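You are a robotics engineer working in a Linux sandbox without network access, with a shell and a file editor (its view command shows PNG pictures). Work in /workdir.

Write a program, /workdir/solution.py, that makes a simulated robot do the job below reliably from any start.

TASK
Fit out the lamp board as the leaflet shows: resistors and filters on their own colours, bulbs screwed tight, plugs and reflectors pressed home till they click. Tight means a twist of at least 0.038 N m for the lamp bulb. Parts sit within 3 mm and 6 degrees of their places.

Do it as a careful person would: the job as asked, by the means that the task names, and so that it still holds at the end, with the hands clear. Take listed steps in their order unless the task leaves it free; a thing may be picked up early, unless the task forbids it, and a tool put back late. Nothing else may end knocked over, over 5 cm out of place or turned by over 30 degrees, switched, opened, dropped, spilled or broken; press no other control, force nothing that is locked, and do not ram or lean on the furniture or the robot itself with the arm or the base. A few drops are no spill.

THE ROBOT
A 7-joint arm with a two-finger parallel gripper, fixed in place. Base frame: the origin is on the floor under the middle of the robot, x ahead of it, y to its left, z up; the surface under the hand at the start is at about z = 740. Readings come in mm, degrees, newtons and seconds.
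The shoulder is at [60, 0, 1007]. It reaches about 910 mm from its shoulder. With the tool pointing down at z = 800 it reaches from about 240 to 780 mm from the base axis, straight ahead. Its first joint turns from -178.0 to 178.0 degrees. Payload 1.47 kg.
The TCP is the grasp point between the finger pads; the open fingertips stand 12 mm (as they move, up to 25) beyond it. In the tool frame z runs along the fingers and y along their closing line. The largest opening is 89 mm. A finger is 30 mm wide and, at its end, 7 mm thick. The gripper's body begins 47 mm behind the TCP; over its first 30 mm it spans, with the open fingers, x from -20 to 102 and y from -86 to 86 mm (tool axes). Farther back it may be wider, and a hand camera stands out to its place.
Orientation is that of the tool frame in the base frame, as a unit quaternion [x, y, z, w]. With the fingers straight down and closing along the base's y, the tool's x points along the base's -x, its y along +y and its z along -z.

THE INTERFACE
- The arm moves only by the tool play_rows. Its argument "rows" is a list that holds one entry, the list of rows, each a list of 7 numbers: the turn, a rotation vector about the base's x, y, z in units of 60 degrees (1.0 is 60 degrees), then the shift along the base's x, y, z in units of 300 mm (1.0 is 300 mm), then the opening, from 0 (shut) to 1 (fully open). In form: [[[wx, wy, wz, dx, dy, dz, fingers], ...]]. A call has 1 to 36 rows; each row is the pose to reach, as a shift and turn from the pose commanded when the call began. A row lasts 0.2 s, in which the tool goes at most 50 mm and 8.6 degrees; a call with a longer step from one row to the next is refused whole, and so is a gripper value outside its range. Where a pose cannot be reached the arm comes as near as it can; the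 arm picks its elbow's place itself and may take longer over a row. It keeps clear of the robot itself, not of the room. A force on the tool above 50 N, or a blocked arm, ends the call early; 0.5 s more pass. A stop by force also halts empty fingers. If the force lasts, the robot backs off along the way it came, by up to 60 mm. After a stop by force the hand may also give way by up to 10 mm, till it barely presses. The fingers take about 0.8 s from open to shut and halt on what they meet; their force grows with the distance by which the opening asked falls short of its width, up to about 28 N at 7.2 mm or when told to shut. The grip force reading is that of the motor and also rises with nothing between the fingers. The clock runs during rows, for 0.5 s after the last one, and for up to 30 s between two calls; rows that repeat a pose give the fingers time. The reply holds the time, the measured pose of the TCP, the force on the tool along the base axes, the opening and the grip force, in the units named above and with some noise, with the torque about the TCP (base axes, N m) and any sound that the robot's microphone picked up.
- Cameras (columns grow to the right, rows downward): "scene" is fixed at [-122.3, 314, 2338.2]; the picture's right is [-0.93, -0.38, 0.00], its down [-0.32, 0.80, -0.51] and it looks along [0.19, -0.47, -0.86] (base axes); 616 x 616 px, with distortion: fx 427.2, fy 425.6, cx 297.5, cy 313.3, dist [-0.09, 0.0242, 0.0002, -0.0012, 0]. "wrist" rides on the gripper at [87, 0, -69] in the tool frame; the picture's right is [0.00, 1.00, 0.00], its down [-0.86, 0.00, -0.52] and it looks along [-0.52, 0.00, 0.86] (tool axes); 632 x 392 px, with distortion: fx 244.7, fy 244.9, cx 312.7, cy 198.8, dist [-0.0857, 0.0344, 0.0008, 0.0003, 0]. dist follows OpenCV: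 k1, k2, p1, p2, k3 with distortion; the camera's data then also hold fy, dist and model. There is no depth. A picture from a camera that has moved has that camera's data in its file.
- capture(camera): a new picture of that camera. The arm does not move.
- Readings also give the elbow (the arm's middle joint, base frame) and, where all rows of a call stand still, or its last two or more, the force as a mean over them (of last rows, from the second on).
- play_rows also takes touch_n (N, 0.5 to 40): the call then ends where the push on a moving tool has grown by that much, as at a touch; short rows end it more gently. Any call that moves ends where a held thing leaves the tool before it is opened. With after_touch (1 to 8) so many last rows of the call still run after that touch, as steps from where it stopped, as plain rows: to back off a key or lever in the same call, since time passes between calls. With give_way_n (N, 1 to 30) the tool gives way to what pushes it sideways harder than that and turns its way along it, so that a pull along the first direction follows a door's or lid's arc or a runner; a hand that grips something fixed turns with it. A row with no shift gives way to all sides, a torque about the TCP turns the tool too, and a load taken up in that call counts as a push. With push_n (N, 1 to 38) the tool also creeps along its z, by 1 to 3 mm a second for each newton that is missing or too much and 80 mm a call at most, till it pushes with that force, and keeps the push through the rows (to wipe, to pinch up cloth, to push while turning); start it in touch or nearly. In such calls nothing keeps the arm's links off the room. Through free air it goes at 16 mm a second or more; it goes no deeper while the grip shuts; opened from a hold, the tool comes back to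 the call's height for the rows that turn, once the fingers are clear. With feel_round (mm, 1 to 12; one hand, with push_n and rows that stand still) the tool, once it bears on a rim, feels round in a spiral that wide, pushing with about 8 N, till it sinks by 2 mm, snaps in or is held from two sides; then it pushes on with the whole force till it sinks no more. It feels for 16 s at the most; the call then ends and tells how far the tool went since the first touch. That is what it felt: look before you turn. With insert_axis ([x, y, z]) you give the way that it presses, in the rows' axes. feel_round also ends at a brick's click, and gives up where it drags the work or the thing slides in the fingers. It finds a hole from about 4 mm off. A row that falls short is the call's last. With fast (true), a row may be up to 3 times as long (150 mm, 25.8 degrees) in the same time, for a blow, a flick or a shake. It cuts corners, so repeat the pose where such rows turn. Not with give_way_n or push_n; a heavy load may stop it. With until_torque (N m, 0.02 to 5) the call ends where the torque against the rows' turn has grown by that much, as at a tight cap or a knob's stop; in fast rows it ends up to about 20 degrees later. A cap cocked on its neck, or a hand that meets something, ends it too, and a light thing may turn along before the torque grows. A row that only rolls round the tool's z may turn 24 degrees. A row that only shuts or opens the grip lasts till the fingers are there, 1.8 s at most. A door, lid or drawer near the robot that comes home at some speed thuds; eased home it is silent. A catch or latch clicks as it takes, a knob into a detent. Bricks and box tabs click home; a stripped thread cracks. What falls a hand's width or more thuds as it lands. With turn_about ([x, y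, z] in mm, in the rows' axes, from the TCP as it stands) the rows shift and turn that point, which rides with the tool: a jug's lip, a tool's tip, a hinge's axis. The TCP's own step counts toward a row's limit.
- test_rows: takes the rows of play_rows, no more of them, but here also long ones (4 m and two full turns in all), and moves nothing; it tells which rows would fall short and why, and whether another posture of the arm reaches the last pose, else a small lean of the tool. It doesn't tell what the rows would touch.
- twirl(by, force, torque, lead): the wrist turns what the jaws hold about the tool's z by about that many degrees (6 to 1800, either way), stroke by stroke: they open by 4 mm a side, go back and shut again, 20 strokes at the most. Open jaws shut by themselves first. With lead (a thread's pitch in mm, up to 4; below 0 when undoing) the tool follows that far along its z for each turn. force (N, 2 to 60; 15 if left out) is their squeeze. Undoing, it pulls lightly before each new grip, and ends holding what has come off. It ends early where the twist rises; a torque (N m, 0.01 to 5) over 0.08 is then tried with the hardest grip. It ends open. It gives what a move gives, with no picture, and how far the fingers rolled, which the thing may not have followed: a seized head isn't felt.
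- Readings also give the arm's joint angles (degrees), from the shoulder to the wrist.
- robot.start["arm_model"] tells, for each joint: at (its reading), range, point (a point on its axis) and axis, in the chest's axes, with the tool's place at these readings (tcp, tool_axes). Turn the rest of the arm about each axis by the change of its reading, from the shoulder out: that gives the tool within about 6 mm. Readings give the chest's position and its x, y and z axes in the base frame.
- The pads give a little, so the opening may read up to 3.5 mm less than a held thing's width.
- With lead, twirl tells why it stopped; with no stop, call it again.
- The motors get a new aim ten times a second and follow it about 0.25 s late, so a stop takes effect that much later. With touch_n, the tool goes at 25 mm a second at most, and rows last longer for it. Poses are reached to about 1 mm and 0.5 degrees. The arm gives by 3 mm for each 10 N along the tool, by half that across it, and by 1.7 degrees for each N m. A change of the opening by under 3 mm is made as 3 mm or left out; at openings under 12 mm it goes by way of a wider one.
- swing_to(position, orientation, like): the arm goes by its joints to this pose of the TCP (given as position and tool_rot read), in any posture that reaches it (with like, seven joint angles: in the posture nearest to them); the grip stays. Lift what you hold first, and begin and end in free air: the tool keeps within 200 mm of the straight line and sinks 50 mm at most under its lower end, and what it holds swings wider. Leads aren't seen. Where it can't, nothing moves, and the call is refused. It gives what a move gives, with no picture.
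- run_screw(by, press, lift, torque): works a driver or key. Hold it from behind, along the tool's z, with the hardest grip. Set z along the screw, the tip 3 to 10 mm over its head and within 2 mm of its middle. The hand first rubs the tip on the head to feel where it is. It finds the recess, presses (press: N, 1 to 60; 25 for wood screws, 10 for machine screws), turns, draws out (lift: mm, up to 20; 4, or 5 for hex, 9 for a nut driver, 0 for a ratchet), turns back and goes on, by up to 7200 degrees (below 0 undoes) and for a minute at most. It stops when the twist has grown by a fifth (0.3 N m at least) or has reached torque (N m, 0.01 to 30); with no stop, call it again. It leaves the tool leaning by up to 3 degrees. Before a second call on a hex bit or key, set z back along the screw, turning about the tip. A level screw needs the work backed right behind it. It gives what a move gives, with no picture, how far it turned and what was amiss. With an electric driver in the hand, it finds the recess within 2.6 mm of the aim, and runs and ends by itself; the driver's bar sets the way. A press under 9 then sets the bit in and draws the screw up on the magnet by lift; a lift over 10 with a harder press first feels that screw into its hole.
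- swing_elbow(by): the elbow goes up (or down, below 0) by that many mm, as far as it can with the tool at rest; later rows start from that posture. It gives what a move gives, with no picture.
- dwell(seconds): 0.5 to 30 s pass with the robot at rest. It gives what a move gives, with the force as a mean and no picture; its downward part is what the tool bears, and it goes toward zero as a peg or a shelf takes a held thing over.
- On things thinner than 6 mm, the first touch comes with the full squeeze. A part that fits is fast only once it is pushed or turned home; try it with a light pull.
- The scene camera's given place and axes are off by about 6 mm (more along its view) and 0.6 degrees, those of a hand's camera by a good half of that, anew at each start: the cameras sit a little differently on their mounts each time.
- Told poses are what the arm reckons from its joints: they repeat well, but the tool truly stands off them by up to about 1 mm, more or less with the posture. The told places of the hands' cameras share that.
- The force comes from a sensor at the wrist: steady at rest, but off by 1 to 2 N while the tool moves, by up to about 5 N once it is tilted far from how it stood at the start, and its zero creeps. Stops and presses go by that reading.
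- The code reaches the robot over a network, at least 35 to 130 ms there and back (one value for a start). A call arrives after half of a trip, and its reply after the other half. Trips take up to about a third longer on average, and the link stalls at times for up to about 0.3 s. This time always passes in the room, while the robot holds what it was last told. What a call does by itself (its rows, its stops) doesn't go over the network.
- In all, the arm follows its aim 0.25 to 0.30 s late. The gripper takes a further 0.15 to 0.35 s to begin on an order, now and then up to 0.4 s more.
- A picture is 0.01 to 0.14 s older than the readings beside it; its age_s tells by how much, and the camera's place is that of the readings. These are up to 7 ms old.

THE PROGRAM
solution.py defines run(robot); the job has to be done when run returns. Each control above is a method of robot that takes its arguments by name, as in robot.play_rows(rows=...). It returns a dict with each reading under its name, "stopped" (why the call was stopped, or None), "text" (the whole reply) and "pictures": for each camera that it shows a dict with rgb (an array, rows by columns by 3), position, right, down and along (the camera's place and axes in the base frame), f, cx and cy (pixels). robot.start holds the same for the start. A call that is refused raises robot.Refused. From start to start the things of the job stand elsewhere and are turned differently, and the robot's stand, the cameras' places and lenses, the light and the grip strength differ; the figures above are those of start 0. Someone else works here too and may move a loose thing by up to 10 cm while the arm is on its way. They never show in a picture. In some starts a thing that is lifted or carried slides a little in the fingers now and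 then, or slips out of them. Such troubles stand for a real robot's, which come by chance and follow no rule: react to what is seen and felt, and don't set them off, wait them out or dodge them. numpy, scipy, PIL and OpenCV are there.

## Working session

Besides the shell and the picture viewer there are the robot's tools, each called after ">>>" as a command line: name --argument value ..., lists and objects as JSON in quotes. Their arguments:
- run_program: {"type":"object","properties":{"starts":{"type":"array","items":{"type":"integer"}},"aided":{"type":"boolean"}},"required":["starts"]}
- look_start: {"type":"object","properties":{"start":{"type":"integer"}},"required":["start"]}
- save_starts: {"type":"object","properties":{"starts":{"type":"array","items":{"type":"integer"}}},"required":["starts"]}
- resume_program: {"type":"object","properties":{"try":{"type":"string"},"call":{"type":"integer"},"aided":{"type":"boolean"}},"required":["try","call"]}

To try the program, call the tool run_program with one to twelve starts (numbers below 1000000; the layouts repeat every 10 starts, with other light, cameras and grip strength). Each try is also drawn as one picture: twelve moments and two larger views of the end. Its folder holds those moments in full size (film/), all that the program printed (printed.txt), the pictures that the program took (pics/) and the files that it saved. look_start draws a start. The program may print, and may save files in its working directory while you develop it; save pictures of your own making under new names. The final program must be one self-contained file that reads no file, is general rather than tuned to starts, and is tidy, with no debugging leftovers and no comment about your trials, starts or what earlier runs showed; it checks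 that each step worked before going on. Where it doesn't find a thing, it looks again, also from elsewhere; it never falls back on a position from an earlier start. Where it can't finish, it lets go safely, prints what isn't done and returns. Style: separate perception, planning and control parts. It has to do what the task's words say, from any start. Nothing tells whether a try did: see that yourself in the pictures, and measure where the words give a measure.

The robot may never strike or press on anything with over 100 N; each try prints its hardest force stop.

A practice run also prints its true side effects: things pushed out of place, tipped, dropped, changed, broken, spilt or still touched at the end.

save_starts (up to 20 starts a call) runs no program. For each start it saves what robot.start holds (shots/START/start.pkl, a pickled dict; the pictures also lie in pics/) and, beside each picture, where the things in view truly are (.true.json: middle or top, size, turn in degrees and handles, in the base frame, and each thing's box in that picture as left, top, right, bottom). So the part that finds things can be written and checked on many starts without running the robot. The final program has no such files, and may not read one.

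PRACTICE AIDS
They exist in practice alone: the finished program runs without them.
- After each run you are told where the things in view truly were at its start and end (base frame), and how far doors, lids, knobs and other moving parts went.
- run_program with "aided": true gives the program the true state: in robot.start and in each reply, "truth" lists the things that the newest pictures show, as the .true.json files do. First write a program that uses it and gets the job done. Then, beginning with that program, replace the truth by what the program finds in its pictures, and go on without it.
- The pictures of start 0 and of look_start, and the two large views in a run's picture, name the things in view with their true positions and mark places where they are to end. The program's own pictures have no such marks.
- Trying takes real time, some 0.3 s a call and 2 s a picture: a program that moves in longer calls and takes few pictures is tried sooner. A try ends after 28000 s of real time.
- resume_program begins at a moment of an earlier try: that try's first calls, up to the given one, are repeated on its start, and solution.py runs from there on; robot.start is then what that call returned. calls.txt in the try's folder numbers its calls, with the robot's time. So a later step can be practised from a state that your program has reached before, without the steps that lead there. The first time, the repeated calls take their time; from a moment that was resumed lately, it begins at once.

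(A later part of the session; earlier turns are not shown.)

```bash
cd /workdir/dev; cat src/26_parts.py src/28_askew.py
```

```text
# ======================================================================================
# Perception: the parts
# ======================================================================================

KIT = ([(REFLECTOR, "white")] * 3 + [(kind, colour) for colour in COLOURS for kind in (FILTER, PLUG)]
       + [(PLUG, "black")] * 3 + [(BULB, "white")] * 3)
LEAST_MATCH = 0.33


@dataclass
class Scene:
    """All that is known of the table and what is on it."""

    table: float
    board: Thing
    lanes: tuple
    plug_rack: Thing
    bulb_rack: Thing
    leaflet: Thing
    votes: np.ndarray       # for clutter, on the map
    parts: list = field(default_factory=list)
    doubts: list = field(default_factory=list)      # spots where a closer look or a grasp found nothing

    @property
    def furniture(self):
        return [self.board, self.plug_rack, self.bulb_rack]

    @property
    def missing(self):
        """The kinds and colours of the parts that have not been found."""
        return list((Counter(KIT) - Counter((part.kind, part.colour) for part in self.parts)).elements())

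    @property
    def clutter(self):
        """A map of the wide patches where neither the bare table nor the kit has been seen."""
        points = MAP.points(self.table)
        kit = np.any([covers(thing, points, 12.0) for thing in self.furniture + [self.leaflet]], axis=0)
        return cv2.morphologyEx(((self.votes >= 0) & ~kit).astype(np.uint8), cv2.MORPH_OPEN, disc(9)) > 0

    def others(self, *left_out):
        return [thing for thing in self.furniture + self.parts if thing not in left_out]

    def floor(self, points):
        """The points on the tops under these points."""
        heights = np.full(points.shape[:-1], self.table)
        for thing in self.furniture:
            heights[covers(thing, points)] = thing.position[2]
        return np.concatenate([points[..., :2], heights[..., None]], -1)

    def sinkage(self, part):
        """How deep the core of a part's body would reach into the board or a rack."""
        core = apply(part.pose, 0.75 * part.kind.body)
        return max((self.floor(core) - core)[:, 2].max(), 0)

    def is_in_open(self, part):
        """Whether a part lies on the free strip of table between the robot and the kit."""
        return part.position[0] < 420 and part.position[2] < self.table + 30

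    def doubt(self, thing):
        """What is taken off a thing's match for the times that nothing was found where it seems to be."""
        return 0.12 * sum(np.linalg.norm(thing.position - spot) < 15 for spot in self.doubts)

    def seats(self):
        """The poses of plugs that stand in the rack."""
        return [self.plug_rack.pose @ shift(x, y, PLUG.body[:, 2].max()) @ turn("z", 90) for x, y in RACK_SEATS]

    def sockets(self):
        """The poses of plugs that are home in the board."""
        return [self.board.pose @ shift(x, y, PLUG.body[:, 2].max()) @ turn("z", 90)
                for y in (RESISTOR_Y, LINK_Y) for x in LANES]

    def open_ground(self):
        """A map of where parts may lie."""
        points = MAP.points(self.table)
        return ((cv2.dilate(self.clutter.astype(np.uint8), disc(4)) == 0) & ~covers(self.leaflet, points, 3.0)
                & (points[..., 0] > 280) & (np.hypot(points[..., 0], points[..., 1]) < 920))


def best_views(views, point, others, count):
    """The views that show a point from nearest and steepest."""
    def coarseness(view):
        way = view.origin - point
        return np.linalg.norm(way) ** 3 / way[2] ** 2
    return sorted((view for view in views if view.sees(point[None], others)[0]), key=coarseness)[:count]


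def best_shift(views, thing, others):
    """How well the thing's silhouette can be laid on edges by a small level shift, and that pose."""
    shifts = line_marks(np.arange(-10, 11, 2.5), np.arange(-10, 11, 2.5), (1, 0))[:, :3]
    total, count = np.zeros(len(shifts)), 5 * len(views)
    for view in views:
        points, normals = view.outline(apply(thing.pose, thing.kind.body), 28)
        points = points + shifts[:, None]
        shown = view.sees_plainly(points + 1.8 * normals, others)
        inner, outer = view.read(thing.colour, np.array([points - 1.8 * normals, points + 1.8 * normals]))
        total += np.sum(np.clip(inner - outer, -0.5, 0.9) * shown, axis=1)
        count += shown.sum(1)
    scores = total / count
    return scores.max(), moved(thing.pose, shifts[scores.argmax()])


def inner_points(view, thing, others):
    """Points within the thing's silhouette that the view shows."""
    spokes = view.outline(apply(thing.pose, thing.kind.body), 24)[0] - thing.position
    inner = np.vstack([thing.position + share * spokes for share in (0.3, 0.55, 0.8)])
    return inner[view.sees(inner, others)]


def fullness(views, thing, others):
    """The share of the thing's silhouette that is filled with its colour."""
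    filled = []
    for view in views:
        points, normals = view.outline(apply(thing.pose, thing.kind.body), 24)
        inner = inner_points(view, thing, others)
        ground = np.median(view.read(thing.colour, points + 3 * normals))
        filled.extend(np.clip((view.read(thing.colour, inner) - ground) / 0.3, 0, 1) * (view.read("wood", inner) < 0.8))
    return float(np.mean(filled)) if filled else 0.0


def plainness(views, plug, others):
    """The share of a plug's faces that shows one even shade of its colour, and the mark on its top."""
    total, count = 0.0, 1.0
    for view, axis, side in itertools.product(views, range(3), (-1, 1)):
        spans = [[side * half] if k == axis else np.linspace(2.6 - half, half - 2.6, 5)
                 for k, half in enumerate(PLUG.boxes[1][0])]
        face = np.array(list(itertools.product(*spans)))
        points = apply(plug.pose, face)
        facing = side * unit(view.origin - points[12]) @ plug.pose[:3, axis]
        shown = view.sees(points, others) & ((axis != 2) | (np.abs(face[:, 1]) > 5))
        if facing < 0.2 or shown.sum() < 4:
            continue
        colours = view.read("colours", points[shown])
        shade = np.median(colours, axis=0)
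        even = np.exp(-(np.linalg.norm(colours - shade, axis=1) / (0.05 + 0.16 * shade.max())) ** 2)
        scores = even * np.clip(view.read(plug.colour, points[shown]) / 0.3, 0, 1)
        total, count = total + facing * scores.sum(), count + facing * len(scores)
        if axis == 2 and facing > 0.4:
            mark = points[[7, 12, 17] if side > 0 else [12] * 3]
            bright = view.read("colours", mark[view.sees(mark, others)]).min(1) - shade.min()
            scores = np.clip(bright / 0.1 if side > 0 else 1.5 - bright / 0.1, 0, 1)
            total, count = total + 3 * facing * scores.sum(), count + 3 * facing * len(scores)
    return total / count


def flipped(part):
    """The part turned end over end, within the same outline."""
    return part.at(part.pose @ shift(0, 0, -6.0 * (part.kind is FILTER)) @ turn("x", 180), part.match)


def fit_body(views, thing, others):
    """A copy of a part, fitted to the views without a change in the way it lies."""
    if thing.is_askew:
        return thing.at(thing.pose, grain_match(views, thing, others))
    fitted = refine(views, thing, others)
    if thing.kind is PLUG:
        fitted.match *= max(plainness(views, end, others) for end in (fitted, flipped(fitted)))
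    elif thing.kind is REFLECTOR:
        fitted.match = max(fitted.match, grain_match(views, fitted, others))
    else:
        fitted.match *= fullness(views, fitted, others)
    return fitted


def tail_evidence(views, thing, others):
    """How clearly the pictures show a part's pins or screw where its pose puts them, 0 to 1."""
    total, count = 0.0, 6
    for view, piece in itertools.product(views, thing.kind.pieces[1:]):
        middle, radius = piece.mean(0), np.ptp(piece[:, 0]) / 2
        axis = apply(thing.pose, middle + np.linspace(-4, 3, 6)[:, None] * UP)
        body = cv2.convexHull(view.project(apply(thing.pose, thing.kind.body)).astype(np.float32))
        shown = view.sees(axis, others)
        shown &= [cv2.pointPolygonTest(body, pixel, True) < -1.5 for pixel in view.project(axis).tolist()]
        across = unit(np.cross(thing.pose[:3, 2], axis[0] - view.origin))
        profiles = view.read("white", axis[shown, None] + np.linspace(-1, 1, 9)[:, None] * (radius + 2.5) * across)
        total += np.minimum(np.abs(np.diff(profiles, 2)).mean(1) / 0.7, 1).sum()
        count += shown.sum()
    return total / count


def foot_evidence(views, thing, others):
    """What the look of a part's lower end adds to its match."""
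    if thing.kind.foot:
        return 2 * agreement(views, thing.kind.foot, thing.pose[None], others, uniform=1.0, expected=0.22)[0]
    return 0.25 * tail_evidence(views, thing, others)


def fit_part(views, kind, colour, spot, scene, others):
    """The best pose of a part that lies on a level top near a spot."""
    spot = scene.floor(spot)
    views = best_views(views, spot + 14 * UP, others, 3)
    if not views:
        return Thing(kind, colour, frame(spot), 0.0)

    def best_of(about_x, about_y, height):
        rest = turn("x", about_x) @ turn("y", about_y)
        span = 1 if kind.round and about_x != 90 else 180 if kind is PLUG else 360
        tries = [best_shift(views, Thing(kind, colour, shift(*spot + height * UP) @ turn("z", yaw) @ rest), others)
                 for yaw in range(0, span, 15)]
        return Thing(kind, colour, max(tries, key=lambda attempt: attempt[0])[1])

    def merit(fit):
        return fit.match + foot_evidence(views, fit, others)

    def right_way_round(fit):
        if kind is PLUG and fit.tilt < 1:
            is_seated = any(distance(fit.pose, hole) < 9 for hole in scene.seats() + scene.sockets())
            return fit if is_seated else flipped(fit)
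        if kind is BULB:
            return fit if fit.tilt < 1 else max(fit, fit_body(views, flipped(fit), others), key=merit)
        return max(fit, flipped(fit), key=merit)

    fits = [fit_body(views, best_of(*rest), others) for rest in kind.rests
            if kind is not BULB or rest[0] == 90 or covers(scene.bulb_rack, spot)]
    return max(map(right_way_round, fits), key=merit)


def capsule_map(views, points, others):
    """A mosaic of how much each place looks like a bulb: pale, and darker on all sides."""
    total, count = np.zeros(MAP.shape, np.float32), np.full(MAP.shape, 0.3, np.float32)
    core, surround = [(-6, 0), (0, 0), (6, 0)], [(-20, 0), (20, 0), (-7, -11), (7, -11), (-7, 11), (7, 11)]
    for view in views:
        flat = cv2.GaussianBlur(view.read("white", points), (0, 0), 0.5)
        best = np.zeros_like(flat)
        for yaw in range(0, 180, 20):
            shifted = [cv2.warpAffine(flat, np.c_[np.eye(2), turn("z", yaw)[:2, :2] @ spot / MAP.cell], MAP.shape[::-1])
                       for spot in core + surround]
            best = np.maximum(best, np.mean(shifted[:3], 0) - np.max(shifted[3:], 0))
        weight = view.sees_plainly(points, others) * unit(view.origin - points)[..., 2] ** 4
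        total += weight * np.minimum(best, 1.5) * (view.read("wood", points) < 0.8)
        count += weight
    return total / count


def likely_spots(views, kind, colour, scene, others, ground):
    """The places on the ground where the views show something of a part's look."""
    floor = scene.floor(MAP.points(0))
    if kind is REFLECTOR:
        ring = cv2.circle(np.zeros((21, 21), np.float32), (10, 10), 7, 1.0)
        image = cv2.filter2D(mosaic(views, "bright line", floor + 52 * UP), -1, ring / ring.sum()) / 0.18
    elif kind is BULB:
        image = cv2.GaussianBlur(capsule_map(views, floor + 11 * UP, others), (0, 0), 0.7) / 0.25
    else:
        image = np.clip(mosaic(views, colour, floor + 11 * UP, others), 0, 1)
        image = cv2.GaussianBlur(image, (0, 0), 4.0 if kind is FILTER else 2.0) / 0.45
    image *= ground
    found = (image >= cv2.dilate(image, disc(4))) & (image > 1)
    return floor[found][np.argsort(-image[found])[:9]]


def overlap(a, b):
    """Whether two parts are too near each other to be two things."""
    return distance(a.pose, b.pose) < 0.9 * (a.kind.boxes[1][0].min() + b.kind.boxes[1][0].min()) or any(
        np.all(np.abs(apply(inverse(p.pose), q.position)) < p.kind.boxes[1][0] + 2) for p, q in ((a, b), (b, a)))


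def find_parts(views, wanted, scene, others, ground):
    """As many of the wanted (kind, colour) parts as the views show on the ground."""
    wanted, found = list(wanted), []
    for colour, is_reflector in dict.fromkeys((colour, kind is REFLECTOR) for kind, colour in wanted):
        fits = []
        for kind in dict.fromkeys(k for k, c in wanted if c == colour and (k is REFLECTOR) == is_reflector):
            for spot in likely_spots(views, kind, colour, scene, others + found, ground):
                if is_reflector:
                    fits.append(refine(views, Thing(kind, colour, shift(*spot + 26 * UP)), others))
                else:
                    fits.append(fit_part(views, kind, colour, spot, scene, others + found))
        for fit in fits:
            fit.match -= scene.doubt(fit)
        for fit in sorted(fits, key=lambda fit: -fit.match):
            parts = [thing for thing in others + found if thing not in scene.furniture]
            is_new = not any(overlap(fit, part) for part in parts)
            if fit.match > LEAST_MATCH and (fit.kind, colour) in wanted and is_new:
                wanted.remove((fit.kind, colour))
                found.append(fit)
    return found


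# ======================================================================================
# Perception: parts that lie askew
# ======================================================================================

TILE = 45.0                 # the side of a square that is searched with one set of views
SCATTER = np.random.default_rng(0).normal(size=(7, 120, 6))


def placed(poses, points):
    return points @ np.swapaxes(poses[:, :3, :3], 1, 2) + poses[:, None, :3, 3]


def agreement(views, pattern, poses, others=(), uniform=0.3, expected=0.0):
    """For each pose, how well the grain of the pictures runs along a pattern of strokes.

    Grain that runs one way throughout, as by a long edge, counts with the share "uniform".
    What is "expected" is taken off for each stroke that shows.
    """
    pattern, poses = np.vstack(pattern), poses.astype(np.float32)
    points, ends = placed(poses, pattern[:, :3]), placed(poses, pattern[:, :3] + pattern[:, 3:6])
    total, count = np.zeros(len(poses)), np.full(len(poses), 0.15 * len(pattern))
    for view in views:
        eyes = np.einsum("ni,nij->nj", view.origin - poses[:, :3, 3], poses[:, :3, :3])
        ranges = np.linalg.norm(eyes, axis=1)
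        facing = eyes @ pattern[:, 6:9].T - np.sum(pattern[:, :3] * pattern[:, 6:9], axis=1)
        pose, stroke = np.nonzero(facing > ranges[:, None] * pattern[:, 9])
        pixels = view.project(points[pose, stroke])
        ways = (view.project(ends[pose, stroke]) - pixels) @ (1, 1j) + 1e-9
        weights = np.abs(ways) * ranges[pose] / view.focal[0] * sample(view.open, pixels)
        if others:
            weights *= in_sight(view.origin, points[pose, stroke], others)

        def summed(values):
            return np.bincount(pose, weights * values, len(poses))

        across, shown = -(ways / np.abs(ways)) ** 2, summed(1)
        across -= (1 - uniform) * ((summed(across.real) + 1j * summed(across.imag)) / (shown + 1e-6))[pose]
        grain = sample(view.image("grain"), pixels)
        total += summed(grain[:, 0] * across.real + grain[:, 1] * across.imag - expected)
        count += shown
    return total / count


def evenness(views, thing, others):
    """The share of the thing's silhouette that has one even, colourless shade."""
    scores = [0.0]
    for view in views:
        colours = view.read("colours", inner_points(view, thing, others))
        if len(colours) > 8:
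            shade = np.median(colours, axis=0)
            even = np.exp(-(np.linalg.norm(colours - shade, axis=1) / (0.05 + 0.25 * shade.max())) ** 2)
            scores.extend(even * (np.ptp(colours, axis=1) < 0.03 + 0.2 * colours.max(1)))
    return float(np.mean(scores))


def grain_match(views, thing, others):
    """How well the pictures bear out a part's pose by its grain, on the scale of a thing's match."""
    match = agreement(views, thing.kind.grain, thing.pose[None], others)[0]
    if thing.kind is REFLECTOR:
        return 2.5 * (match - 0.12)
    return 2.0 * match * {PLUG: plainness, BULB: evenness, FILTER: fullness}[thing.kind](views, thing, others)


def turns_of(kind):
    """Orientations that cover the ways in which a part can come to lie."""
    turns = []
    for axis, tilt in itertools.product("x" if kind.round else "xy", np.arange(0, 181, 22.5)):
        count = max(1, int(16 * np.sin(np.radians(tilt)))) if kind.round else 8 if tilt % 180 == 0 else 16
        if axis == "x" or tilt in (45, 90, 135):
            turns += [turn("z", 360 * k / count / (1 + (tilt % 180 == 0))) @ turn(axis, tilt) for k in range(count)]
    return np.array(turns)


def depth_in(ground, kind, poses):
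    """How far a part would have to rise from each pose to rest on the ground."""
    points = placed(poses, kind.surface)
    return (sample(ground, FINE_MAP.pixels(points)) - points[..., 2]).max(1)


def climb(views, thing, others, ground):
    """A copy of the thing at the best pose near by that neither sinks into the ground nor floats."""
    kind, pose = thing.kind, thing.pose
    stride = np.repeat([1, 60 / np.linalg.norm(kind.boxes[1][0])], 3)
    for scatter, scale in zip(SCATTER, np.geomspace(2.5, 0.4, len(SCATTER))):
        steps = scatter * scale * stride
        poses = np.tile(pose, (len(steps), 1, 1))
        poses[:, :3, :3] = Rotation.from_rotvec(steps[:, 3:], degrees=True).as_matrix() @ pose[:3, :3]
        poses[:, :3, 3] += steps[:, :3]
        depth = depth_in(ground, kind, poses)
        scores = agreement(views, kind.grain, poses) - 0.02 * np.clip(np.maximum(depth, -depth - 4), 0, 10)
        pose = nudged(pose, steps[np.argsort(-scores)[:6]].mean(0))
    ends = [thing.at(pose), flipped(thing.at(pose))]
    for end in ends:
        end.match = grain_match(views, end, others) - 0.03 * max(depth_in(ground, kind, end.pose[None])[0] - 2, 0)
    return max(ends, key=lambda end: end.match + foot_evidence(views, end, others))


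def rough_poses(views, kind, colour, centre, ground, count):
    """The best few of the poses in which a part would rest on the ground within a tile, with their scores."""
    step = 7.5 if kind in (REFLECTOR, FILTER) else 5.0
    offsets = np.arange((step - TILE) / 2, TILE / 2, step)
    spots = centre + line_marks(offsets, offsets, (1, 0))[:, :3]
    turns = turns_of(kind)
    if np.ptp(sample(ground, FINE_MAP.pixels(centre + 2.2 * (spots - centre)))) < 3:
        turns = turns[np.abs(np.abs(turns[:, 2, 2]) - 0.5) > 0.49]
    poses = np.repeat(turns, len(spots), 0)
    poses[:, :3, 3] = np.tile(spots, (len(turns), 1))
    scores, best = [], []
    for chunk in np.array_split(poses, len(poses) // 700 + 1):
        chunk[:, 2, 3] += depth_in(ground, kind, chunk)
        core = placed(chunk, box_corners(*np.outer((-0.6, 0.6), kind.boxes[1][0])))
        filled = np.mean([np.clip(view.read(colour, core) / 0.4, 0, 1) for view in views], axis=(0, 2))
        scores.extend(agreement(views, kind.grain, chunk) * filled ** 3)
    scores = np.array(scores)
    for _ in range(count):
        pose = poses[scores.argmax()]
        best.append((scores.max(), pose))
        is_near = np.linalg.norm((poses - pose)[:, :3, 3], axis=1) < 10
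        scores[is_near & (np.abs(poses[:, :3, 2] @ pose[:3, 2]) > 0.85)] = -1
    return best


def fit_askew(views, kind, colour, centres, scene, others):
    """Poses of a part that may lie any way up in the tiles round these centres, the likeliest first."""
    ground = np.maximum(cv2.erode(height_map(others), disc(3)), np.float32(scene.table))
    tries, found = [], []
    for centre in scene.floor(centres):
        near = best_views(views, centre + 30 * UP, [], 3 if len(centres) > 1 else 6)
        if len(near) > 1:
            tries += [(*best, near) for best in rough_poses(near, kind, colour, centre, ground, 2 + 8 // len(centres))]
    fits = [climb(near, Thing(kind, colour, pose), others, ground)
            for _, pose, near in sorted(tries, key=lambda attempt: -attempt[0])[:70]]
    for fit in sorted(fits, key=lambda fit: scene.doubt(fit) - fit.match):
        if not any(overlap(fit, other) for other in others + found if other not in scene.furniture):
            found.append(fit)
    return found


def fit_any_way(views, part, scene, others):
    """The best pose of a part near where it is thought to be, be it level or askew."""
    level = fit_part(views, part.kind, part.colour, part.position, scene, others)
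    is_plausible = scene.sinkage(level) < 3
    if is_plausible and level.match > (0.5 if part.kind in (PLUG, BULB) else 0.75):
        return level
    askew = (fit_askew(views, part.kind, part.colour, part.position[None], scene, others) + [level])[0]
    is_same = distance(askew.pose, level.pose) < 6 and abs(askew.pose[:3, 2] @ level.pose[:3, 2]) > 0.97
    if is_same and (level.match > LEAST_MATCH or not askew.is_askew):
        return level.at(level.pose, max(level.match, askew.match))
    if level.match > LEAST_MATCH and askew.match < grain_match(views, level, others) + 0.15 * is_plausible:
        return level
    return askew


def find_askew(views, kind, colour, scene):
    """Where a part might lie askew, the likeliest first; only a closer look can tell."""
    stride = int(TILE / MAP.cell)
    centres = MAP.points(0)[::stride, ::stride][scene.open_ground()[::stride, ::stride]]
    if kind in (PLUG, BULB):
        centres = centres[np.any([covers(thing, centres, TILE) for thing in scene.furniture], axis=0)]
    return [fit for fit in fit_askew(views, kind, colour, centres, scene, scene.others())
            if fit.match - scene.doubt(fit) > LEAST_MATCH / 3]
```

```bash
cd /workdir/dev; cat src/34_plan.py src/30_kin.py
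```

```text
# ======================================================================================
# Planning: grasps, pushes, viewpoints and paths
# ======================================================================================

# The cost of 0, 1, ... mm of room round the fingers; the last entry is that of a collision.
CRAMPED = np.array([7.0, 3.5, 1.8, 0.9, 0.4, 0.15, 0.0, np.inf])
MOST_LEAN = 68.0


@dataclass
class Stance:
    """A pose of the tool, the arm's posture there, and how far the fingers are to be open."""

    pose: np.ndarray
    joints: np.ndarray
    gap: float = 0.0


@dataclass
class Transfer:
    """How a part is taken up and put down."""

    grip: Grip
    pick: Stance
    put: Stance
    goal: np.ndarray        # the part's pose at the end
    cost: float

    @property
    def hold(self):
        """The part's pose in the tool frame."""
        return inverse(self.put.pose) @ self.goal


def lean_of(poses):
    return np.degrees(np.arccos(np.clip(-poses[..., 2, 2], -1, 1)))


def camera_pose(position, yaw, lean):
    """The pose of the camera at a position, on a hand that is turned this way."""
    return frame(position, (hand_turn(yaw, lean) @ CAMERA_MOUNT)[:3, :3])


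def spins(kind, pose):
    """The poses that differ from this one only by a turn that does not show on the part."""
    if kind.round:
        pose = pose @ turn("z", heading(pose[2, :2]) + 90)
    return [pose @ turn("z", spin) for spin in range(0, 360, 15 if kind.round else 180)]


def slanted_grips(part):
    """Grips across a loose part in any level direction. They only serve to fetch it into the open."""
    corners, grips = apply(part.pose, part.kind.corners), []
    for yaw in range(0, 180, 10):
        along = (corners - part.position) @ turn("z", yaw)[:3, 0]
        place = frame(part.position) @ turn("z", yaw) @ shift((along.min() + along.max()) / 2, 0, 0)
        grips.append(Grip(inverse(part.pose) @ place, (22, 7), round(np.ptp(along)), 16, cost=4.0))
    return grips


def grasps(part, grip, table):
    """Tool poses whose pads close level on a grip, the part's poses in them, and their costs."""
    tools, holds, costs = [], [], []
    reach = finger_reach(grip.least)
    is_upright = part.kind.round and abs(part.pose[2, 2]) > 0.97
    poses = spins(part.kind, part.pose)[:12 if is_upright else 1] if grip in part.kind.grips else [part.pose]
    ahead, depth = np.array(list(itertools.product(range(-21, 22, 3), (3.5, 6.4, 10.0, 14.0, 18.0)))).T
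    for pose, side in itertools.product(poses, (-90, 90)):
        across = (pose @ grip.place)[:3, 0]
        if abs(across[2]) > 0.25:
            continue
        pose = nudged(pose, np.r_[0, 0, 0, np.degrees(np.arcsin(across[2])) * unit(np.cross(UP, across))])
        patch, yaw = apply(pose @ grip.place, grip.patch), heading(across) + side
        for lean in range(-40, 61, 10) if is_upright else range(-45, 66, 5):
            hand = hand_turn(yaw, lean)
            tips = (patch.mean(0) + ahead[:, None] * turn("z", yaw)[:3, 0]
                    + (PAD_HALF_WIDTH * abs(hand[2, 0]) - depth)[:, None] * UP)
            x, _, z = ((patch - tips[:, None]) @ hand[:3, :3]).T
            cover = np.mean(np.clip((PAD_HALF_WIDTH - np.abs(x)) / 2, 0, 1) * np.clip(-z / 2, 0, 1), axis=0)
            cost = 4 * (1 - cover) + 0.04 * np.abs(x.mean(0)) + 0.02 * np.abs(z.mean(0) + 9) + (lean / 60) ** 2
            usable = (cover > 0.25) & (patch[:, 2].mean() - depth > table + 1.4)
            for k in np.flatnonzero(usable & (cover > (0.6 if abs(lean) < 30 else 0.3) * cover[usable].max(initial=0))):
                tools.append(moved(hand, tips[k] - reach * hand[:3, 2]))
                holds.append(pose)
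                costs.append(cost[k] + grip.cost)
    tools = np.reshape(tools, (-1, 4, 4))
    return tools, np.linalg.inv(tools) @ np.reshape(holds, (-1, 4, 4)), np.array(costs)


class Planner:
    def __init__(self, kinematics, scene):
        self.kinematics, self.scene = kinematics, scene
        self.failures = []      # tool poses of grasps and pushes that are not to be repeated

    def postures(self, poses, relief, costs):
        """Postures for tool poses. Adds to the costs: a little near the joints' ends, all beyond them."""
        joints, open_ = np.zeros((len(poses), 7)), np.flatnonzero(np.isfinite(costs))
        if len(open_):
            joints[open_], reached = self.kinematics.solve(poses[open_])
            reached &= relief.clears_arm(self.kinematics.forward(joints[open_])[1])
            slack = np.minimum(joints - self.kinematics.low, self.kinematics.high - joints)[open_].min(1)
            costs[open_] += np.where(reached, np.clip(1 - slack / 15, 0, 1), np.inf)
        return joints

    def stances(self, poses, grip, relief):
        """For tool poses round a grip: the postures, the best openings of the fingers, and the costs."""
        room, gaps, width = np.full(len(poses), -1), np.zeros(len(poses)), grip.width
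        free = np.flatnonzero(relief.room(poses, hand_skin(grip.least)[:1]) >= 0)
        for play in (2, 3, 4, 6):
            wider = np.minimum(relief.room(poses[free], hand_skin(width + 2 * play)), play)
            better = wider > room[free]
            room[free[better]], gaps[free[better]] = wider[better], width + 2 * play
            free = free[wider == play]
        costs = CRAMPED[room]
        costs[room >= 0] += 2.0 * relief.overhangs(poses[room >= 0], width)
        return self.postures(poses, relief, costs), gaps, costs

    def best_put(self, kind, grip, holds, costs, goals, relief, dearest=np.inf):
        """The cheapest pair of a hold and a goal: the hold's index, the stance, the goal and the cost."""
        ends, end_costs = map(np.array, zip(*((spun, cost) for pose, cost in goals for spun in spins(kind, pose))))
        poses = ends[None] @ np.linalg.inv(holds)[:, None]
        totals = costs[:, None] + end_costs + (lean_of(poses) / 60) ** 2
        which, where = np.nonzero((totals < dearest) & (lean_of(poses) < MOST_LEAN) & (np.abs(poses[..., 2, 1]) < 0.05))
        joints, gaps, put_costs = self.stances(poses[which, where], grip, relief)
        totals = totals[which, where] + put_costs + np.abs(joints[:, 6]) / 400
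        if not np.any(totals < dearest):
            return None
        k = totals.argmin()
        return which[k], Stance(poses[which[k], where[k]], joints[k], gaps[k]), ends[where[k]], totals[k]

    def transfer(self, part, goals, grips, dearest=np.inf, ignored=()):
        """The cheapest way to bring a part to one of the goals, given as (pose, cost), or None."""
        relief, best = Relief(self.scene, part, *ignored), None
        for grip in grips:
            if grip.cost >= dearest or not goals:
                continue
            tools, holds, costs = grasps(part, grip, self.scene.table)
            joints, gaps, pick_costs = self.stances(tools, grip, relief)
            costs = costs + pick_costs + 3.0 * self.has_failed(tools)
            order = np.argsort(costs)
            for chunk in np.split(order, range(50, len(order), 50)):
                put = np.any(costs[chunk] < dearest) and self.best_put(part.kind, grip, holds[chunk], costs[chunk],
                                                                       goals, relief, dearest)
                if put:
                    k, dearest = chunk[put[0]], put[-1]
                    best = Transfer(grip, Stance(tools[k], joints[k], gaps[k]), *put[1:])
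        return best

    def has_failed(self, tools):
        """How often a grasp like each of these has gone wrong before."""
        return sum((np.linalg.norm((tools - failure)[:, :3, 3], axis=1) < 14)
                   & (np.abs(tools[:, :3, 1] @ failure[:3, 1]) > 0.97) for failure in self.failures)

    def lay_bys(self, part):
        """Goals on the bare table before the kit, where the hand has room to lean far over."""
        relief, goals = Relief(self.scene, part), []
        rests = [(turn("x", 90 if part.kind in (PLUG, BULB) or part.tilt > 120 else 0), 0.0),
                 (frame(rotation=part.pose[:3, :3]), 7.0 if self.scene.is_in_open(part) else 3.0)]
        rests = [(turn("z", 180 - heading(rest[:3, 2 if abs(rest[2, 2]) < 0.95 else 1])) @ rest, cost)
                 for rest, cost in rests]
        lane = line_marks(range(-260, 61, 10), range(-50, 51, 10), (1, 0))[:, :3] + 15 * UP
        for x, y, side in itertools.product((345, 385), (-180, -60, 60, 180), (-1, 1)):
            spot = shift(x, y, self.scene.table) @ turn("z", self.kinematics.azimuth((x, y)) + side * 100)
            if relief.lift(spot[None], lane[lane[:, 0] > -60], 10)[0] > 0:
                continue
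            crowded = relief.lift(spot[None], lane, 6)[0] > 0
            for rest, cost in rests:
                height = 2 - apply(rest, part.kind.corners)[:, 2].min()
                goals.append((spot @ shift(0, 0, height) @ rest,
                              cost + 2.0 * crowded + distance(spot, part.pose) / 500))
        return goals

    def fetch(self, part, dearest=np.inf, ignored=()):
        """The cheapest way to bring a part into the open, or None."""
        grips = part.kind.grips + (slanted_grips(part) if part.kind in (PLUG, BULB) else [])
        return self.transfer(part, self.lay_bys(part), grips, dearest, ignored)

    def push(self, part):
        """The cost of the best push of a part with shut fingers, and the stances from and to which it goes."""
        small = [other for other in self.scene.parts if other.position[2] < self.scene.table + 20]
        relief, fixed = Relief(self.scene), Relief(self.scene, part, *small)
        corners = apply(part.pose, part.kind.corners)
        foot = np.r_[part.position[:2], self.scene.floor(corners)[:, 2].min()]
        core = (corners - foot) * (0.75, 0.75, 0) + 9 * UP
        openness = cv2.distanceTransform((fixed.layers[0] < foot[2] + 4).astype(np.uint8), cv2.DIST_L2, 5)
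        lengths, tries = np.arange(0, 111, 5.0), []
        for way in range(0, 360, 10):
            direction = turn("z", way)[:3, 0]
            track = np.array([frame(foot + length * direction) for length in lengths])
            is_free = np.cumprod((fixed.lift(track, core, 0) <= 0) | (lengths < 10)) & (lengths >= 25)
            gain = 0.2 * np.minimum(sample(openness, FINE_MAP.pixels(track[:, :3, 3])), 45)
            gain -= 0.015 * lengths + 0.02 * np.maximum(np.hypot(track[:, 0, 3], track[:, 1, 3]), 650)
            for spin, lean in itertools.product(range(0, 360, 90), (-25, 0, 25)) if is_free.any() else ():
                hand = hand_turn(way + spin, lean)
                pads = apply(hand, np.vstack(finger_pieces(0)[:2]))
                tips = pads[pads[:, 2] < pads[:, 2].min() + 25]
                back = ((foot - corners) @ direction).max() + (tips @ direction).max()
                start = moved(hand, foot - (back + 4) * direction + (3 - pads[:, 2].min()) * UP)
                poses = np.array([moved(start, (length + 4) * direction) for length in lengths])
                room = np.minimum.accumulate(np.minimum(fixed.room(poses, hand_skin(0)),
                                                        relief.room(start[None], hand_skin(0))))
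                costs = np.where(is_free, CRAMPED[room] - gain + (lean / 40) ** 2, np.inf)
                tries.append((start, poses[costs.argmin()], costs.min()))
        if not tries:
            return np.inf, None, None
        starts, ends, costs = map(np.array, zip(*tries))
        first, last = self.postures(starts, relief, costs), self.postures(ends, fixed, costs)
        costs += 100 * (np.abs(first - last).max(1) > 90) + 3.0 * self.has_failed(starts)
        k = costs.argmin()
        return costs[k], Stance(starts[k], first[k]), Stance(ends[k], last[k])

    def stance_over(self, part, tip_height, gap, joints):
        """The upright stance, square to a part, with the fingertips at a height on its axis."""
        relief, turns = Relief(self.scene, part), range(0, 360, 30 if part.kind.round else 90)
        centre = frame(apply(part.pose, tip_height * UP) + finger_reach(gap) * UP)
        poses = np.array([centre @ hand_turn(heading(part.pose[:3, 0]) + yaw) for yaw in turns])
        costs = CRAMPED[relief.room(poses, hand_skin(gap))] + [yaw % 180 / 90 * (not part.kind.round) for yaw in turns]
        postures = self.postures(poses, relief, costs)
        k = np.argmin(costs + np.abs(postures[:, 6] - joints[6] / 3) / 200)
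        return Stance(poses[k], postures[k], gap) if np.isfinite(costs[k]) else None

    def viewpoints(self, spots, others, joints, reach, count, slants):
        """Stances from which the camera sees the spots well, from different sides."""
        relief, middle, tries = Relief(self.scene), spots.mean(0), []
        azimuth = self.kinematics.azimuth(middle)
        for tilt, side in [(slant, side) for slant in slants for side in range(0, 360 if slant else 1, 45)]:
            way = (turn("z", azimuth + side) @ turn("y", tilt))[:3, 2]
            hidden = 1 - in_sight(middle + reach * way, spots, others).mean()
            for yaw, lean in itertools.product(range(-150, 151, 30), (-10, 5, 20, 35)):
                camera = camera_pose(middle + reach * way, azimuth + yaw, lean)
                right, down, along = -way @ camera[:3, :3]
                if abs(right) < 0.45 * along and -0.45 * along < down < 0.05 * along:
                    cost = 4 * hidden + (tilt / 35) ** 2 + np.hypot(right, down + 0.15)
                    tries.append((camera @ inverse(CAMERA_MOUNT), way, yaw, cost))
        poses, ways, yaws, costs = map(np.array, zip(*tries))
        costs[relief.lift(poses, whole_skin(89), 15) > 0] = np.inf
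        costs += 2.0 * relief.overhangs(poses, 89)
        postures, chosen = self.postures(poses, relief, costs), []
        while len(chosen) < count and np.isfinite(costs).any():
            k = np.argmin(costs + np.abs(postures - joints).max(1) / 200)
            chosen.append(Stance(poses[k], postures[k]))
            joints = postures[k]
            costs += 4 * np.clip(1 - np.degrees(np.arccos(np.clip(ways @ ways[k], -1, 1))) / 36, 0, 1)
            costs += 4 * np.clip(1 - np.abs(wrap(yaws - yaws[k])) / (300 / count), 0, 1)
            costs[k] = np.inf
        return chosen

    def path(self, start, end, relief, points, least_height):
        """Tool poses that take these points of the hand up from one stance, across, and down to another."""
        count = int(max(distance(start.pose, end.pose) / 25, np.abs(end.joints - start.joints).max() / 6)) + 1
        shares = np.linspace(0, 1, count + 1)[:, None]
        postures = start.joints + shares * (end.joints - start.joints)
        line = start.pose[:3, 3] + shares * (end.pose[:3, 3] - start.pose[:3, 3])
        inwards = np.sin(np.pi * shares) * unit(((480, 0, 0) - line.mean(0)) * (1, 1, 0))
        tries = []
        for bend in (0, 60, 130):
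            poses = self.kinematics.forward(postures)[0]
            poses[:, :3, 3] = line + bend * inwards
            poses[0], poses[-1] = start.pose, end.pose
            lowest = relief.locate(poses, points)[1].min(1)
            heights = poses[:, 2, 3] + np.maximum(relief.lift(poses, points, 14) + 6, least_height - lowest).clip(0)
            apart = np.abs(np.arange(count + 1) - np.arange(count + 1)[:, None])
            poses[:, 2, 3] = (heights - 12 * np.maximum(apart - 1, 0)).max(1)
            missed = ~self.kinematics.solve(poses, postures)[1]
            tries.append((200 * missed.mean() + 100 * relief.overhangs(poses, 50).mean()
                          + poses[:, 2, 3].max() + 0.5 * bend, poses))
        poses = list(min(tries, key=lambda attempt: attempt[0])[1])
        return poses[:1] + poses + poses[-1:] + [end.pose]

# ======================================================================================
# Planning: kinematics
# ======================================================================================

class Kinematics:
    """The arm's chain, from the model that the robot gives. Works on many postures at once."""

    MARGIN = 9.0            # kept to the joints' ends
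    LEAST_ELBOW = 38.0      # the arm counts as stretched below this bend
    LEAST_WRIST = 14.0      # the wrist is nearly singular below this bend

    def __init__(self, start):
        model = start["arm_model"]
        chest = frame(start["chest position"], np.array(start["chest axes"], float).T)
        self.at = np.array(model["at"], float)
        self.points = apply(chest, model["point"])
        self.axes = unit(model["axis"]) @ chest[:3, :3].T
        tool_axes = Rotation.from_matrix(np.array(model["tool_axes"], float).T).as_matrix()
        self.tool = chest @ frame(model["tcp"], tool_axes)
        self.low, self.high = np.array(model["range"], float).T + [[self.MARGIN], [-self.MARGIN]]
        self.low[3], self.low[5] = self.LEAST_ELBOW, self.LEAST_WRIST
        self.cross = np.array([np.cross(np.eye(3), axis) for axis in self.axes])

    def azimuth(self, position):
        return heading(np.asarray(position)[:2] - self.points[0, :2])

    def forward(self, joints):
        """Tool poses, and a point on and the direction of each joint's axis."""
        angles = np.radians(np.atleast_2d(joints) - self.at)[:, :, None, None]
        turns = (np.eye(3) + np.sin(angles) * self.cross
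                 + (1 - np.cos(angles)) * (self.cross @ self.cross))
        links = np.tile(np.eye(4), (len(turns), 7, 1, 1))
        links[..., :3, :3] = turns
        links[..., :3, 3] = self.points - np.einsum("nkij,kj->nki", turns, self.points)
        for k in range(1, 7):
            links[:, k] = links[:, k - 1] @ links[:, k]
        points = np.einsum("nkij,kj->nki", links[..., :3, :3], self.points) + links[..., :3, 3]
        axes = np.einsum("nkij,kj->nki", links[..., :3, :3], self.axes)
        return links[:, 6] @ self.tool, points, axes

    def solve(self, poses, seed=None):
        """Elbow-up postures for tool poses, and which of them the arm can take."""
        poses = np.asarray(poses, float).reshape(-1, 4, 4)
        if seed is None:
            joints = np.tile([0.0, 25.0, 0.0, 95.0, 0.0, 60.0, 0.0], (len(poses), 1))
            wrist = poses[:, :3, 3] - 200 * poses[:, :3, 2] - self.points[0]
            joints[:, 0] = np.degrees(np.arctan2(wrist[:, 1], wrist[:, 0]))
            spin = np.swapaxes(self.forward(joints)[0][:, :3, :3], 1, 2) @ poses[:, :3, :3]
            joints[:, 6] = np.degrees(np.arctan2(spin[:, 1, 0] - spin[:, 0, 1],
                                                 spin[:, 0, 0] + spin[:, 1, 1]))
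        else:
            joints = np.array(np.broadcast_to(seed, (len(poses), 7)), float)
        for _ in range(30):
            tools, points, axes = self.forward(joints)
            turns = poses[:, :3, :3] @ np.swapaxes(tools[:, :3, :3], 1, 2)
            error = np.hstack([(poses[:, :3, 3] - tools[:, :3, 3]) / 300,
                               Rotation.from_matrix(turns).as_rotvec()])
            if np.abs(error).max() < 2e-4:
                break
            jacobian = np.concatenate([np.cross(axes, tools[:, None, :3, 3] - points) / 300, axes], 2)
            jacobian[:, 2] = 0
            gram = np.swapaxes(jacobian, 1, 2) @ jacobian + 5e-4 * np.eye(6)
            step = (jacobian @ np.linalg.solve(gram, error[..., None]))[..., 0]
            joints += np.degrees(step / np.maximum(np.abs(step).max(1, keepdims=True) / 0.4, 1))
            joints[:, 3] = np.maximum(joints[:, 3], self.LEAST_ELBOW - 5)
            joints[:, 5] = np.maximum(joints[:, 5], self.LEAST_WRIST - 5)
        if seed is None:
            joints[:, 6] = wrap(joints[:, 6])
        within = np.all((joints >= self.low) & (joints <= self.high), axis=1)
        return joints, within & (np.abs(error).max(1) < 2e-3)
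```

```bash
cd /workdir/dev; cat h4.py; echo ------; cat h6.py; echo ------; cat h7.py; echo -----; cat dd.py; echo ----; cat pp.py; echo ----; cat log.py; echo; cat ed.py
```

```text
from dropset import *
from pp import K,desc
ims=[]
for f in ['020_start29/d0234_ex','020_start22/d0177_ex','018_start9/d0262_ex']:
    vs,sc,p,tr=dload(f'/workdir/runs/{f}.pkl'); p.pose=fit_any_way(vs,p,sc,sc.others(p)).pose; pl=Planner(K,sc)
    near=sorted((o for o in sc.parts if o is not p and distance(o.pose,p.pose)<220),key=lambda o:distance(o.pose,p.pose))
    print(f,p.position,heading(p.pose[:3,2]),[(str(o),o.position.round()) for o in near])
    for k in range(len(near)+1):
        t0=time.time(); print('  ignoring',k,desc(pl.fetch(p,ignored=near[:k])),'| plain',desc(pl.transfer(p,pl.lay_bys(p),p.kind.grips,ignored=near[:k])),f'{time.time()-t0:.1f}s')
    r=Relief(sc); h=np.clip((r.layers[0]-735)*1.5,0,255).astype(np.uint8); c=FINE_MAP.pixels(p.position)
    ims+=[zoom(vs[0],p.position,[p],k=1.6,n=330),zoom(vs[1],p.position,[p],k=1.6,n=330),cv2.cvtColor(cv2.getRectSubPix(h,(330,330),tuple(map(float,c)))[::-1],cv2.COLOR_GRAY2RGB)]
save('a.png',tile(ims,3))
------
from dropset import *
ims=[]
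for run in sys.argv[1:]:
  out=[]
  for f in dumps(run,'ex'):
    vs,sc,p,tr=dload(f)
    if p is None or p.kind is not BULB: continue
    o=sc.others(p); ts=[t for t in tr if kind_of(t['name']) is BULB and np.linalg.norm((p.position-t['centre'])[:2])<30]
    if run.startswith('017') and not ts: continue
    b=fit_part(vs,BULB,'white',p.position,sc,o)
    if b.match<.3: continue
    if out and np.linalg.norm(b.position-last)<6: continue
    last=b.position
    out.append(f"{b.position.round().astype(int)} m{b.match:.2f} t{tail_evidence(vs,b,o):.2f} g{agreement(vs,BULB.grain,b.pose[None],o)[0]:.2f} e{evenness(vs,b,o):.2f}")
    if b.position[2]>775: ims.append(zoom(vs[0],b.position,[b],k=2,n=150))
  print(run,' | '.join(out),flush=True)
if ims: save('a.png' if 'start22' in sys.argv[1] else 'b.png',tile(ims,8))
------
from dropset import *
ims=[]
for f in dumps('020_start28','ex'):
    n=int(f.split('/')[-1][1:5])
    if not 378<n<620: continue
    vs,sc,p,tr=dload(f)
    if p is None or p.kind is not REFLECTOR: continue
    o=sc.others(p); T=p.at(shift(666.5,-54,800)); lv=fit_part(vs,p.kind,p.colour,T.position,sc,o)
    print(n,len(vs),'prior',p.position,f't{p.tilt:.0f}','level',lv.position,f't{lv.tilt:.0f} m{lv.match:.2f}','true',f'{fit_body(vs,T,o).match:.2f} marks {refine(vs,T,o).match:.2f}',len(sc.doubts))
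    if len(ims)<8: ims+=[zoom(v,T.position,[T],k=2,n=200) for v in vs[:2]]
save('c.png',tile(ims,4))
-----
"""loads the logger's dumps"""
from data import *
import pickle,glob
KINDS={k.name:k for k in (BOARD,PLUG_RACK,BULB_RACK,LEAFLET,PLUG,BULB,FILTER,REFLECTOR)}
def th(t): return Thing(KINDS[t[0]],*t[1:])
def dumps(run,tag=''): return sorted(glob.glob(f'/workdir/runs/{run}/d*_{tag}*.pkl'))
def dload(f):
    d=pickle.load(open(f,'rb')); eye=Eye(*d['eye']); vs=[]
    for png,told,gap,focal,centre,dist in d['views']:
        vs.append(View(dict(rgb=cv2.imdecode(png,1),position=told[:3,3],right=told[:3,0],down=told[:3,1],along=told[:3,2],f=focal[0],fy=focal[1],cx=centre[0],cy=centre[1],dist=dist),gap,eye))
    b,pr,br,lf=map(th,d['fur']); sc=Scene(d['table'],b,d['lanes'],pr,br,lf,d['votes'].astype(int),[th(p) for p in d['parts']])
    return vs,sc,(sc.parts[d['part']] if d['part'] is not None else None),d['truth'] or []
def zoom(v,p,fs=(),k=4,n=300): return cv2.getRectSubPix(draw(v,fs,k),(n,n),tuple(map(float,v.project(np.array(p,float))*k+1)))
----
from dd import *
st=pickle.load(open('/workdir/shots/1/start.pkl','rb')); K=Kinematics(st)
def slean(T): return np.degrees(np.arcsin(T[2,0]))
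def desc(t): return 'None' if not t else f"c{t.cost:.1f} w{t.grip.width}{'s' if t.grip.cost>3 else ''} L{slean(t.pick.pose):.0f}>{slean(t.put.pose):.0f} p{(t.pick.gap-t.grip.width)/2:.0f}/{(t.put.gap-t.grip.width)/2:.0f} to{t.goal[:3,3].round()} z{t.goal[:3,2].round(1)}"
----


np.set_printoptions(precision=1, suppress=True, linewidth=220)
import time, traceback, builtins
_LOG=open('log.txt','w')
_print=builtins.print
def print(*a,**k):
    _print(*a,**k,file=_LOG); _LOG.flush()
    if a and str(a[0]).startswith(('END','Not done','Stopped','Traceback')): _print(*a,**k)
def slean(T): return np.degrees(np.arcsin(T[2,0]))
def desc(t): return 'None' if t is None else f"c{t.cost:.1f} w{t.grip.width}{'s' if t.grip.cost>3 else ''} L{slean(t.pick.pose):.0f}>{slean(t.put.pose):.0f} p{(t.pick.gap-t.grip.width)/2:.0f}/{(t.put.gap-t.grip.width)/2:.0f} to{t.goal[:3,3].round()}"
TRUTH={}
def _look(self):
    o=self.robot.capture(camera='wrist'); TRUTH['now']=o.get('truth',[])
    return View(o['pictures']['wrist'],self.gap,self.eye)
Arm.look=_look
def truth_near(p,name='',r=45):
    return [(t['name'],t['centre'],t['yaw'],t.get('tilt')) for t in TRUTH.get('now',[]) if name in t['name'] and np.linalg.norm(np.array(t['centre'])[:2]-p[:2])<r]
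import pickle
B={}
def now(): return f"[{B['arm'].reading['time']:.0f}s #{B['n']}]"
def wrap_(cls,name,before=None,after=None):
    f=getattr(cls,name)
    def g(self,*a,**k):
        if before: before(self,*a,**k)
        r=f(self,*a,**k)
        if after: after(self,r,*a,**k)
        return r
    setattr(cls,name,g)
class Tap:
    def __init__(s,r): s._r=r; s.start=r.start; s.Refused=r.Refused; B['n']=0
    def __getattr__(s,n):
        def f(**k):
            B['n']+=1; o=getattr(s._r,n)(**k)
            if o.get('heard') and o['heard']!='snap': print('   HEARD',o['heard'],now())
            if o.get('stopped') and 'as much as' not in o['stopped'] and 'torque asked' not in o['stopped']: print('   STOP',n,o['stopped'][:200],now(),o['position'],o['joint angles'])
            return o
        return f
def _init(self,robot,f=Arm.__init__): f(self,Tap(robot)); B['arm']=self
Arm.__init__=_init
TN={BULB:'bulb',PLUG:'plug',FILTER:'filter',REFLECTOR:'reflector'}
def terr(p):
    c=apply(p.pose,(p.kind.corners.min(0)+p.kind.corners.max(0))/2); ts=[t for t in TRUTH.get('now',[]) if TN[p.kind] in t['name'] and 'rack' not in t['name']]
    if not ts: return ''
    t=min(ts,key=lambda t:np.linalg.norm(c-t['centre'])); return f"true{np.array(t['centre'])-c} t{t.get('tilt')}"
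ser=lambda t:(t.kind.name,t.colour,t.pose.copy(),t.match)
def dump(b,tag,views,part=None):
    sc=b.scene
    pickle.dump(dict(views=[(cv2.imencode('.png',v.rgb)[1],v.told,v.gap,v.focal,v.centre,v.distortion) for v in views],eye=(b.arm.eye.correction,b.arm.eye.white),table=sc.table,lanes=sc.lanes,fur=[ser(t) for t in sc.furniture+[sc.leaflet]],votes=sc.votes.astype(np.int16),parts=[ser(t) for t in sc.parts],part=sc.parts.index(part) if part in sc.parts else None,truth=TRUTH.get('now')),open(f"d{B['n']:04d}_{tag}.pkl",'wb'))
wrap_(Bench,'take_stock',after=lambda b,r:print('stock',now(),f'table {b.scene.table:.1f}',len(b.scene.parts),b.arm.eye.correction[:3,3]))
wrap_(Bench,'views_of',after=lambda b,r,t,*a,**k:t in b.scene.parts+[b.scene.board] and dump(b,'ex' if t.kind is not BOARD else 'bd',r,t))
wrap_(Bench,'survey',after=lambda b,r:b.scene and dump(b,'sv',r))
wrap_(Bench,'examine',after=lambda b,r,p:print('ex',now(),p,p.position.round(),f't{p.tilt:.0f} m{p.match:.2f}',terr(p),'' if r else 'GONE',len(b.scene.parts) if len(b.scene.parts)!=15 else ''))
wrap_(Bench,'search',after=lambda b,r,*a,**k:print('SEARCH',now(),len(b.scene.parts),[(str(p),p.position.round()) for p in b.loose][-2:]))
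wrap_(Bench,'pick',before=lambda b,p,t:print('  pick',desc(t),end=' '),after=lambda b,r,p,t:print('gap',b.arm.gap))
wrap_(Bench,'push',before=lambda b,s,e:print('  PUSH',s.pose[:3,3],e.pose[:3,3]))
wrap_(Bench,'has_moved',after=lambda b,r,t:(r and print('  MOVED',t,end=' '),b.held and print('  held',terr(b.held.part),end=' ')))
wrap_(Job,'recover',before=lambda j,t:print('  TROUBLE',now(),str(t)[:150]))
def _ins(self,put,goal,fit,f=Bench.insert):
    B['z']=(goal@inverse(self.held.pose))[2,3]+fit.lead
    try: return f(self,put,goal,fit)
    finally: B['z']=None; print()
Bench.insert=_ins
wrap_(Arm,'feel',after=lambda a,r,*x,**k:B.get('z') and print(f"{a.pose[2,3]-B['z']:.1f}",end=' '))
wrap_(Arm,'press',after=lambda a,r,*x,**k:B.get('z') and print(f"p{a.pose[2,3]-B['z']:.1f}",end=' '))
def _re(self,f=Arm.raise_elbow):
    j=self.stance.joints[2]; T=self.pose; f(self)
    if abs(j)>50: print(f'(J3 {j:.0f}>{self.stance.joints[2]:.0f} d{distance(T,self.pose):.1f})',end=' ')
Arm.raise_elbow=_re
def _play(self,poses,f=Arm.play,**k):
    s=self.snaps; F=self.force[2]; r=f(self,poses,**k)
    if self.snaps>s: print(f'  snap@{F:.0f}N',end=' ')
    return r
Arm.play=_play
wrap_(Arm,'twirl',after=lambda a,r,*x:print('  twirl',a.reading['fingers rolled'],r,end=''))
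wrap_(Job,'touch_top',after=lambda j,r,*x:print(f'  top{j.arm.pose[2,3]-r:.1f}',end=' '))
wrap_(Job,'fasten',after=lambda j,r,p,pl,*a,**k:print('  DONE',pl.name,now()))
wrap_(Job,'inspect',after=lambda j,r:print('INSPECT',now(),[p.name for p in j.undone],[(t['name'],t['centre'][2],t.get('tilt')) for t in TRUTH.get('now',[]) if t.get('tilt') or 'filter' in t['name']]))
def _mb(self,pose,f=Bench.move_board):
    d=(pose-self.scene.board.pose)[:2,3]
    if np.linalg.norm(d)>1: print('  board',d,end=' ')
    f(self,pose)
Bench.move_board=_mb
_run=run
def run(robot):
    try: _run(robot)
    except Exception: print('Traceback',traceback.format_exc()[-1500:])
    print('END',now(),f'cpu {time.process_time():.0f}')
wrap_(Bench,'retire',before=lambda b:b.arm.is_contorted and print('  RESET',now(),b.arm.stance.joints))

def sub(f,a,b):
    p=f'/workdir/dev/{f}' if '/' in f or not f[0].isdigit() else f'/workdir/dev/src/{f}'
    s=open(p).read(); assert s.count(a)==1,(f,a,s.count(a)); open(p,'w').write(s.replace(a,b))
```

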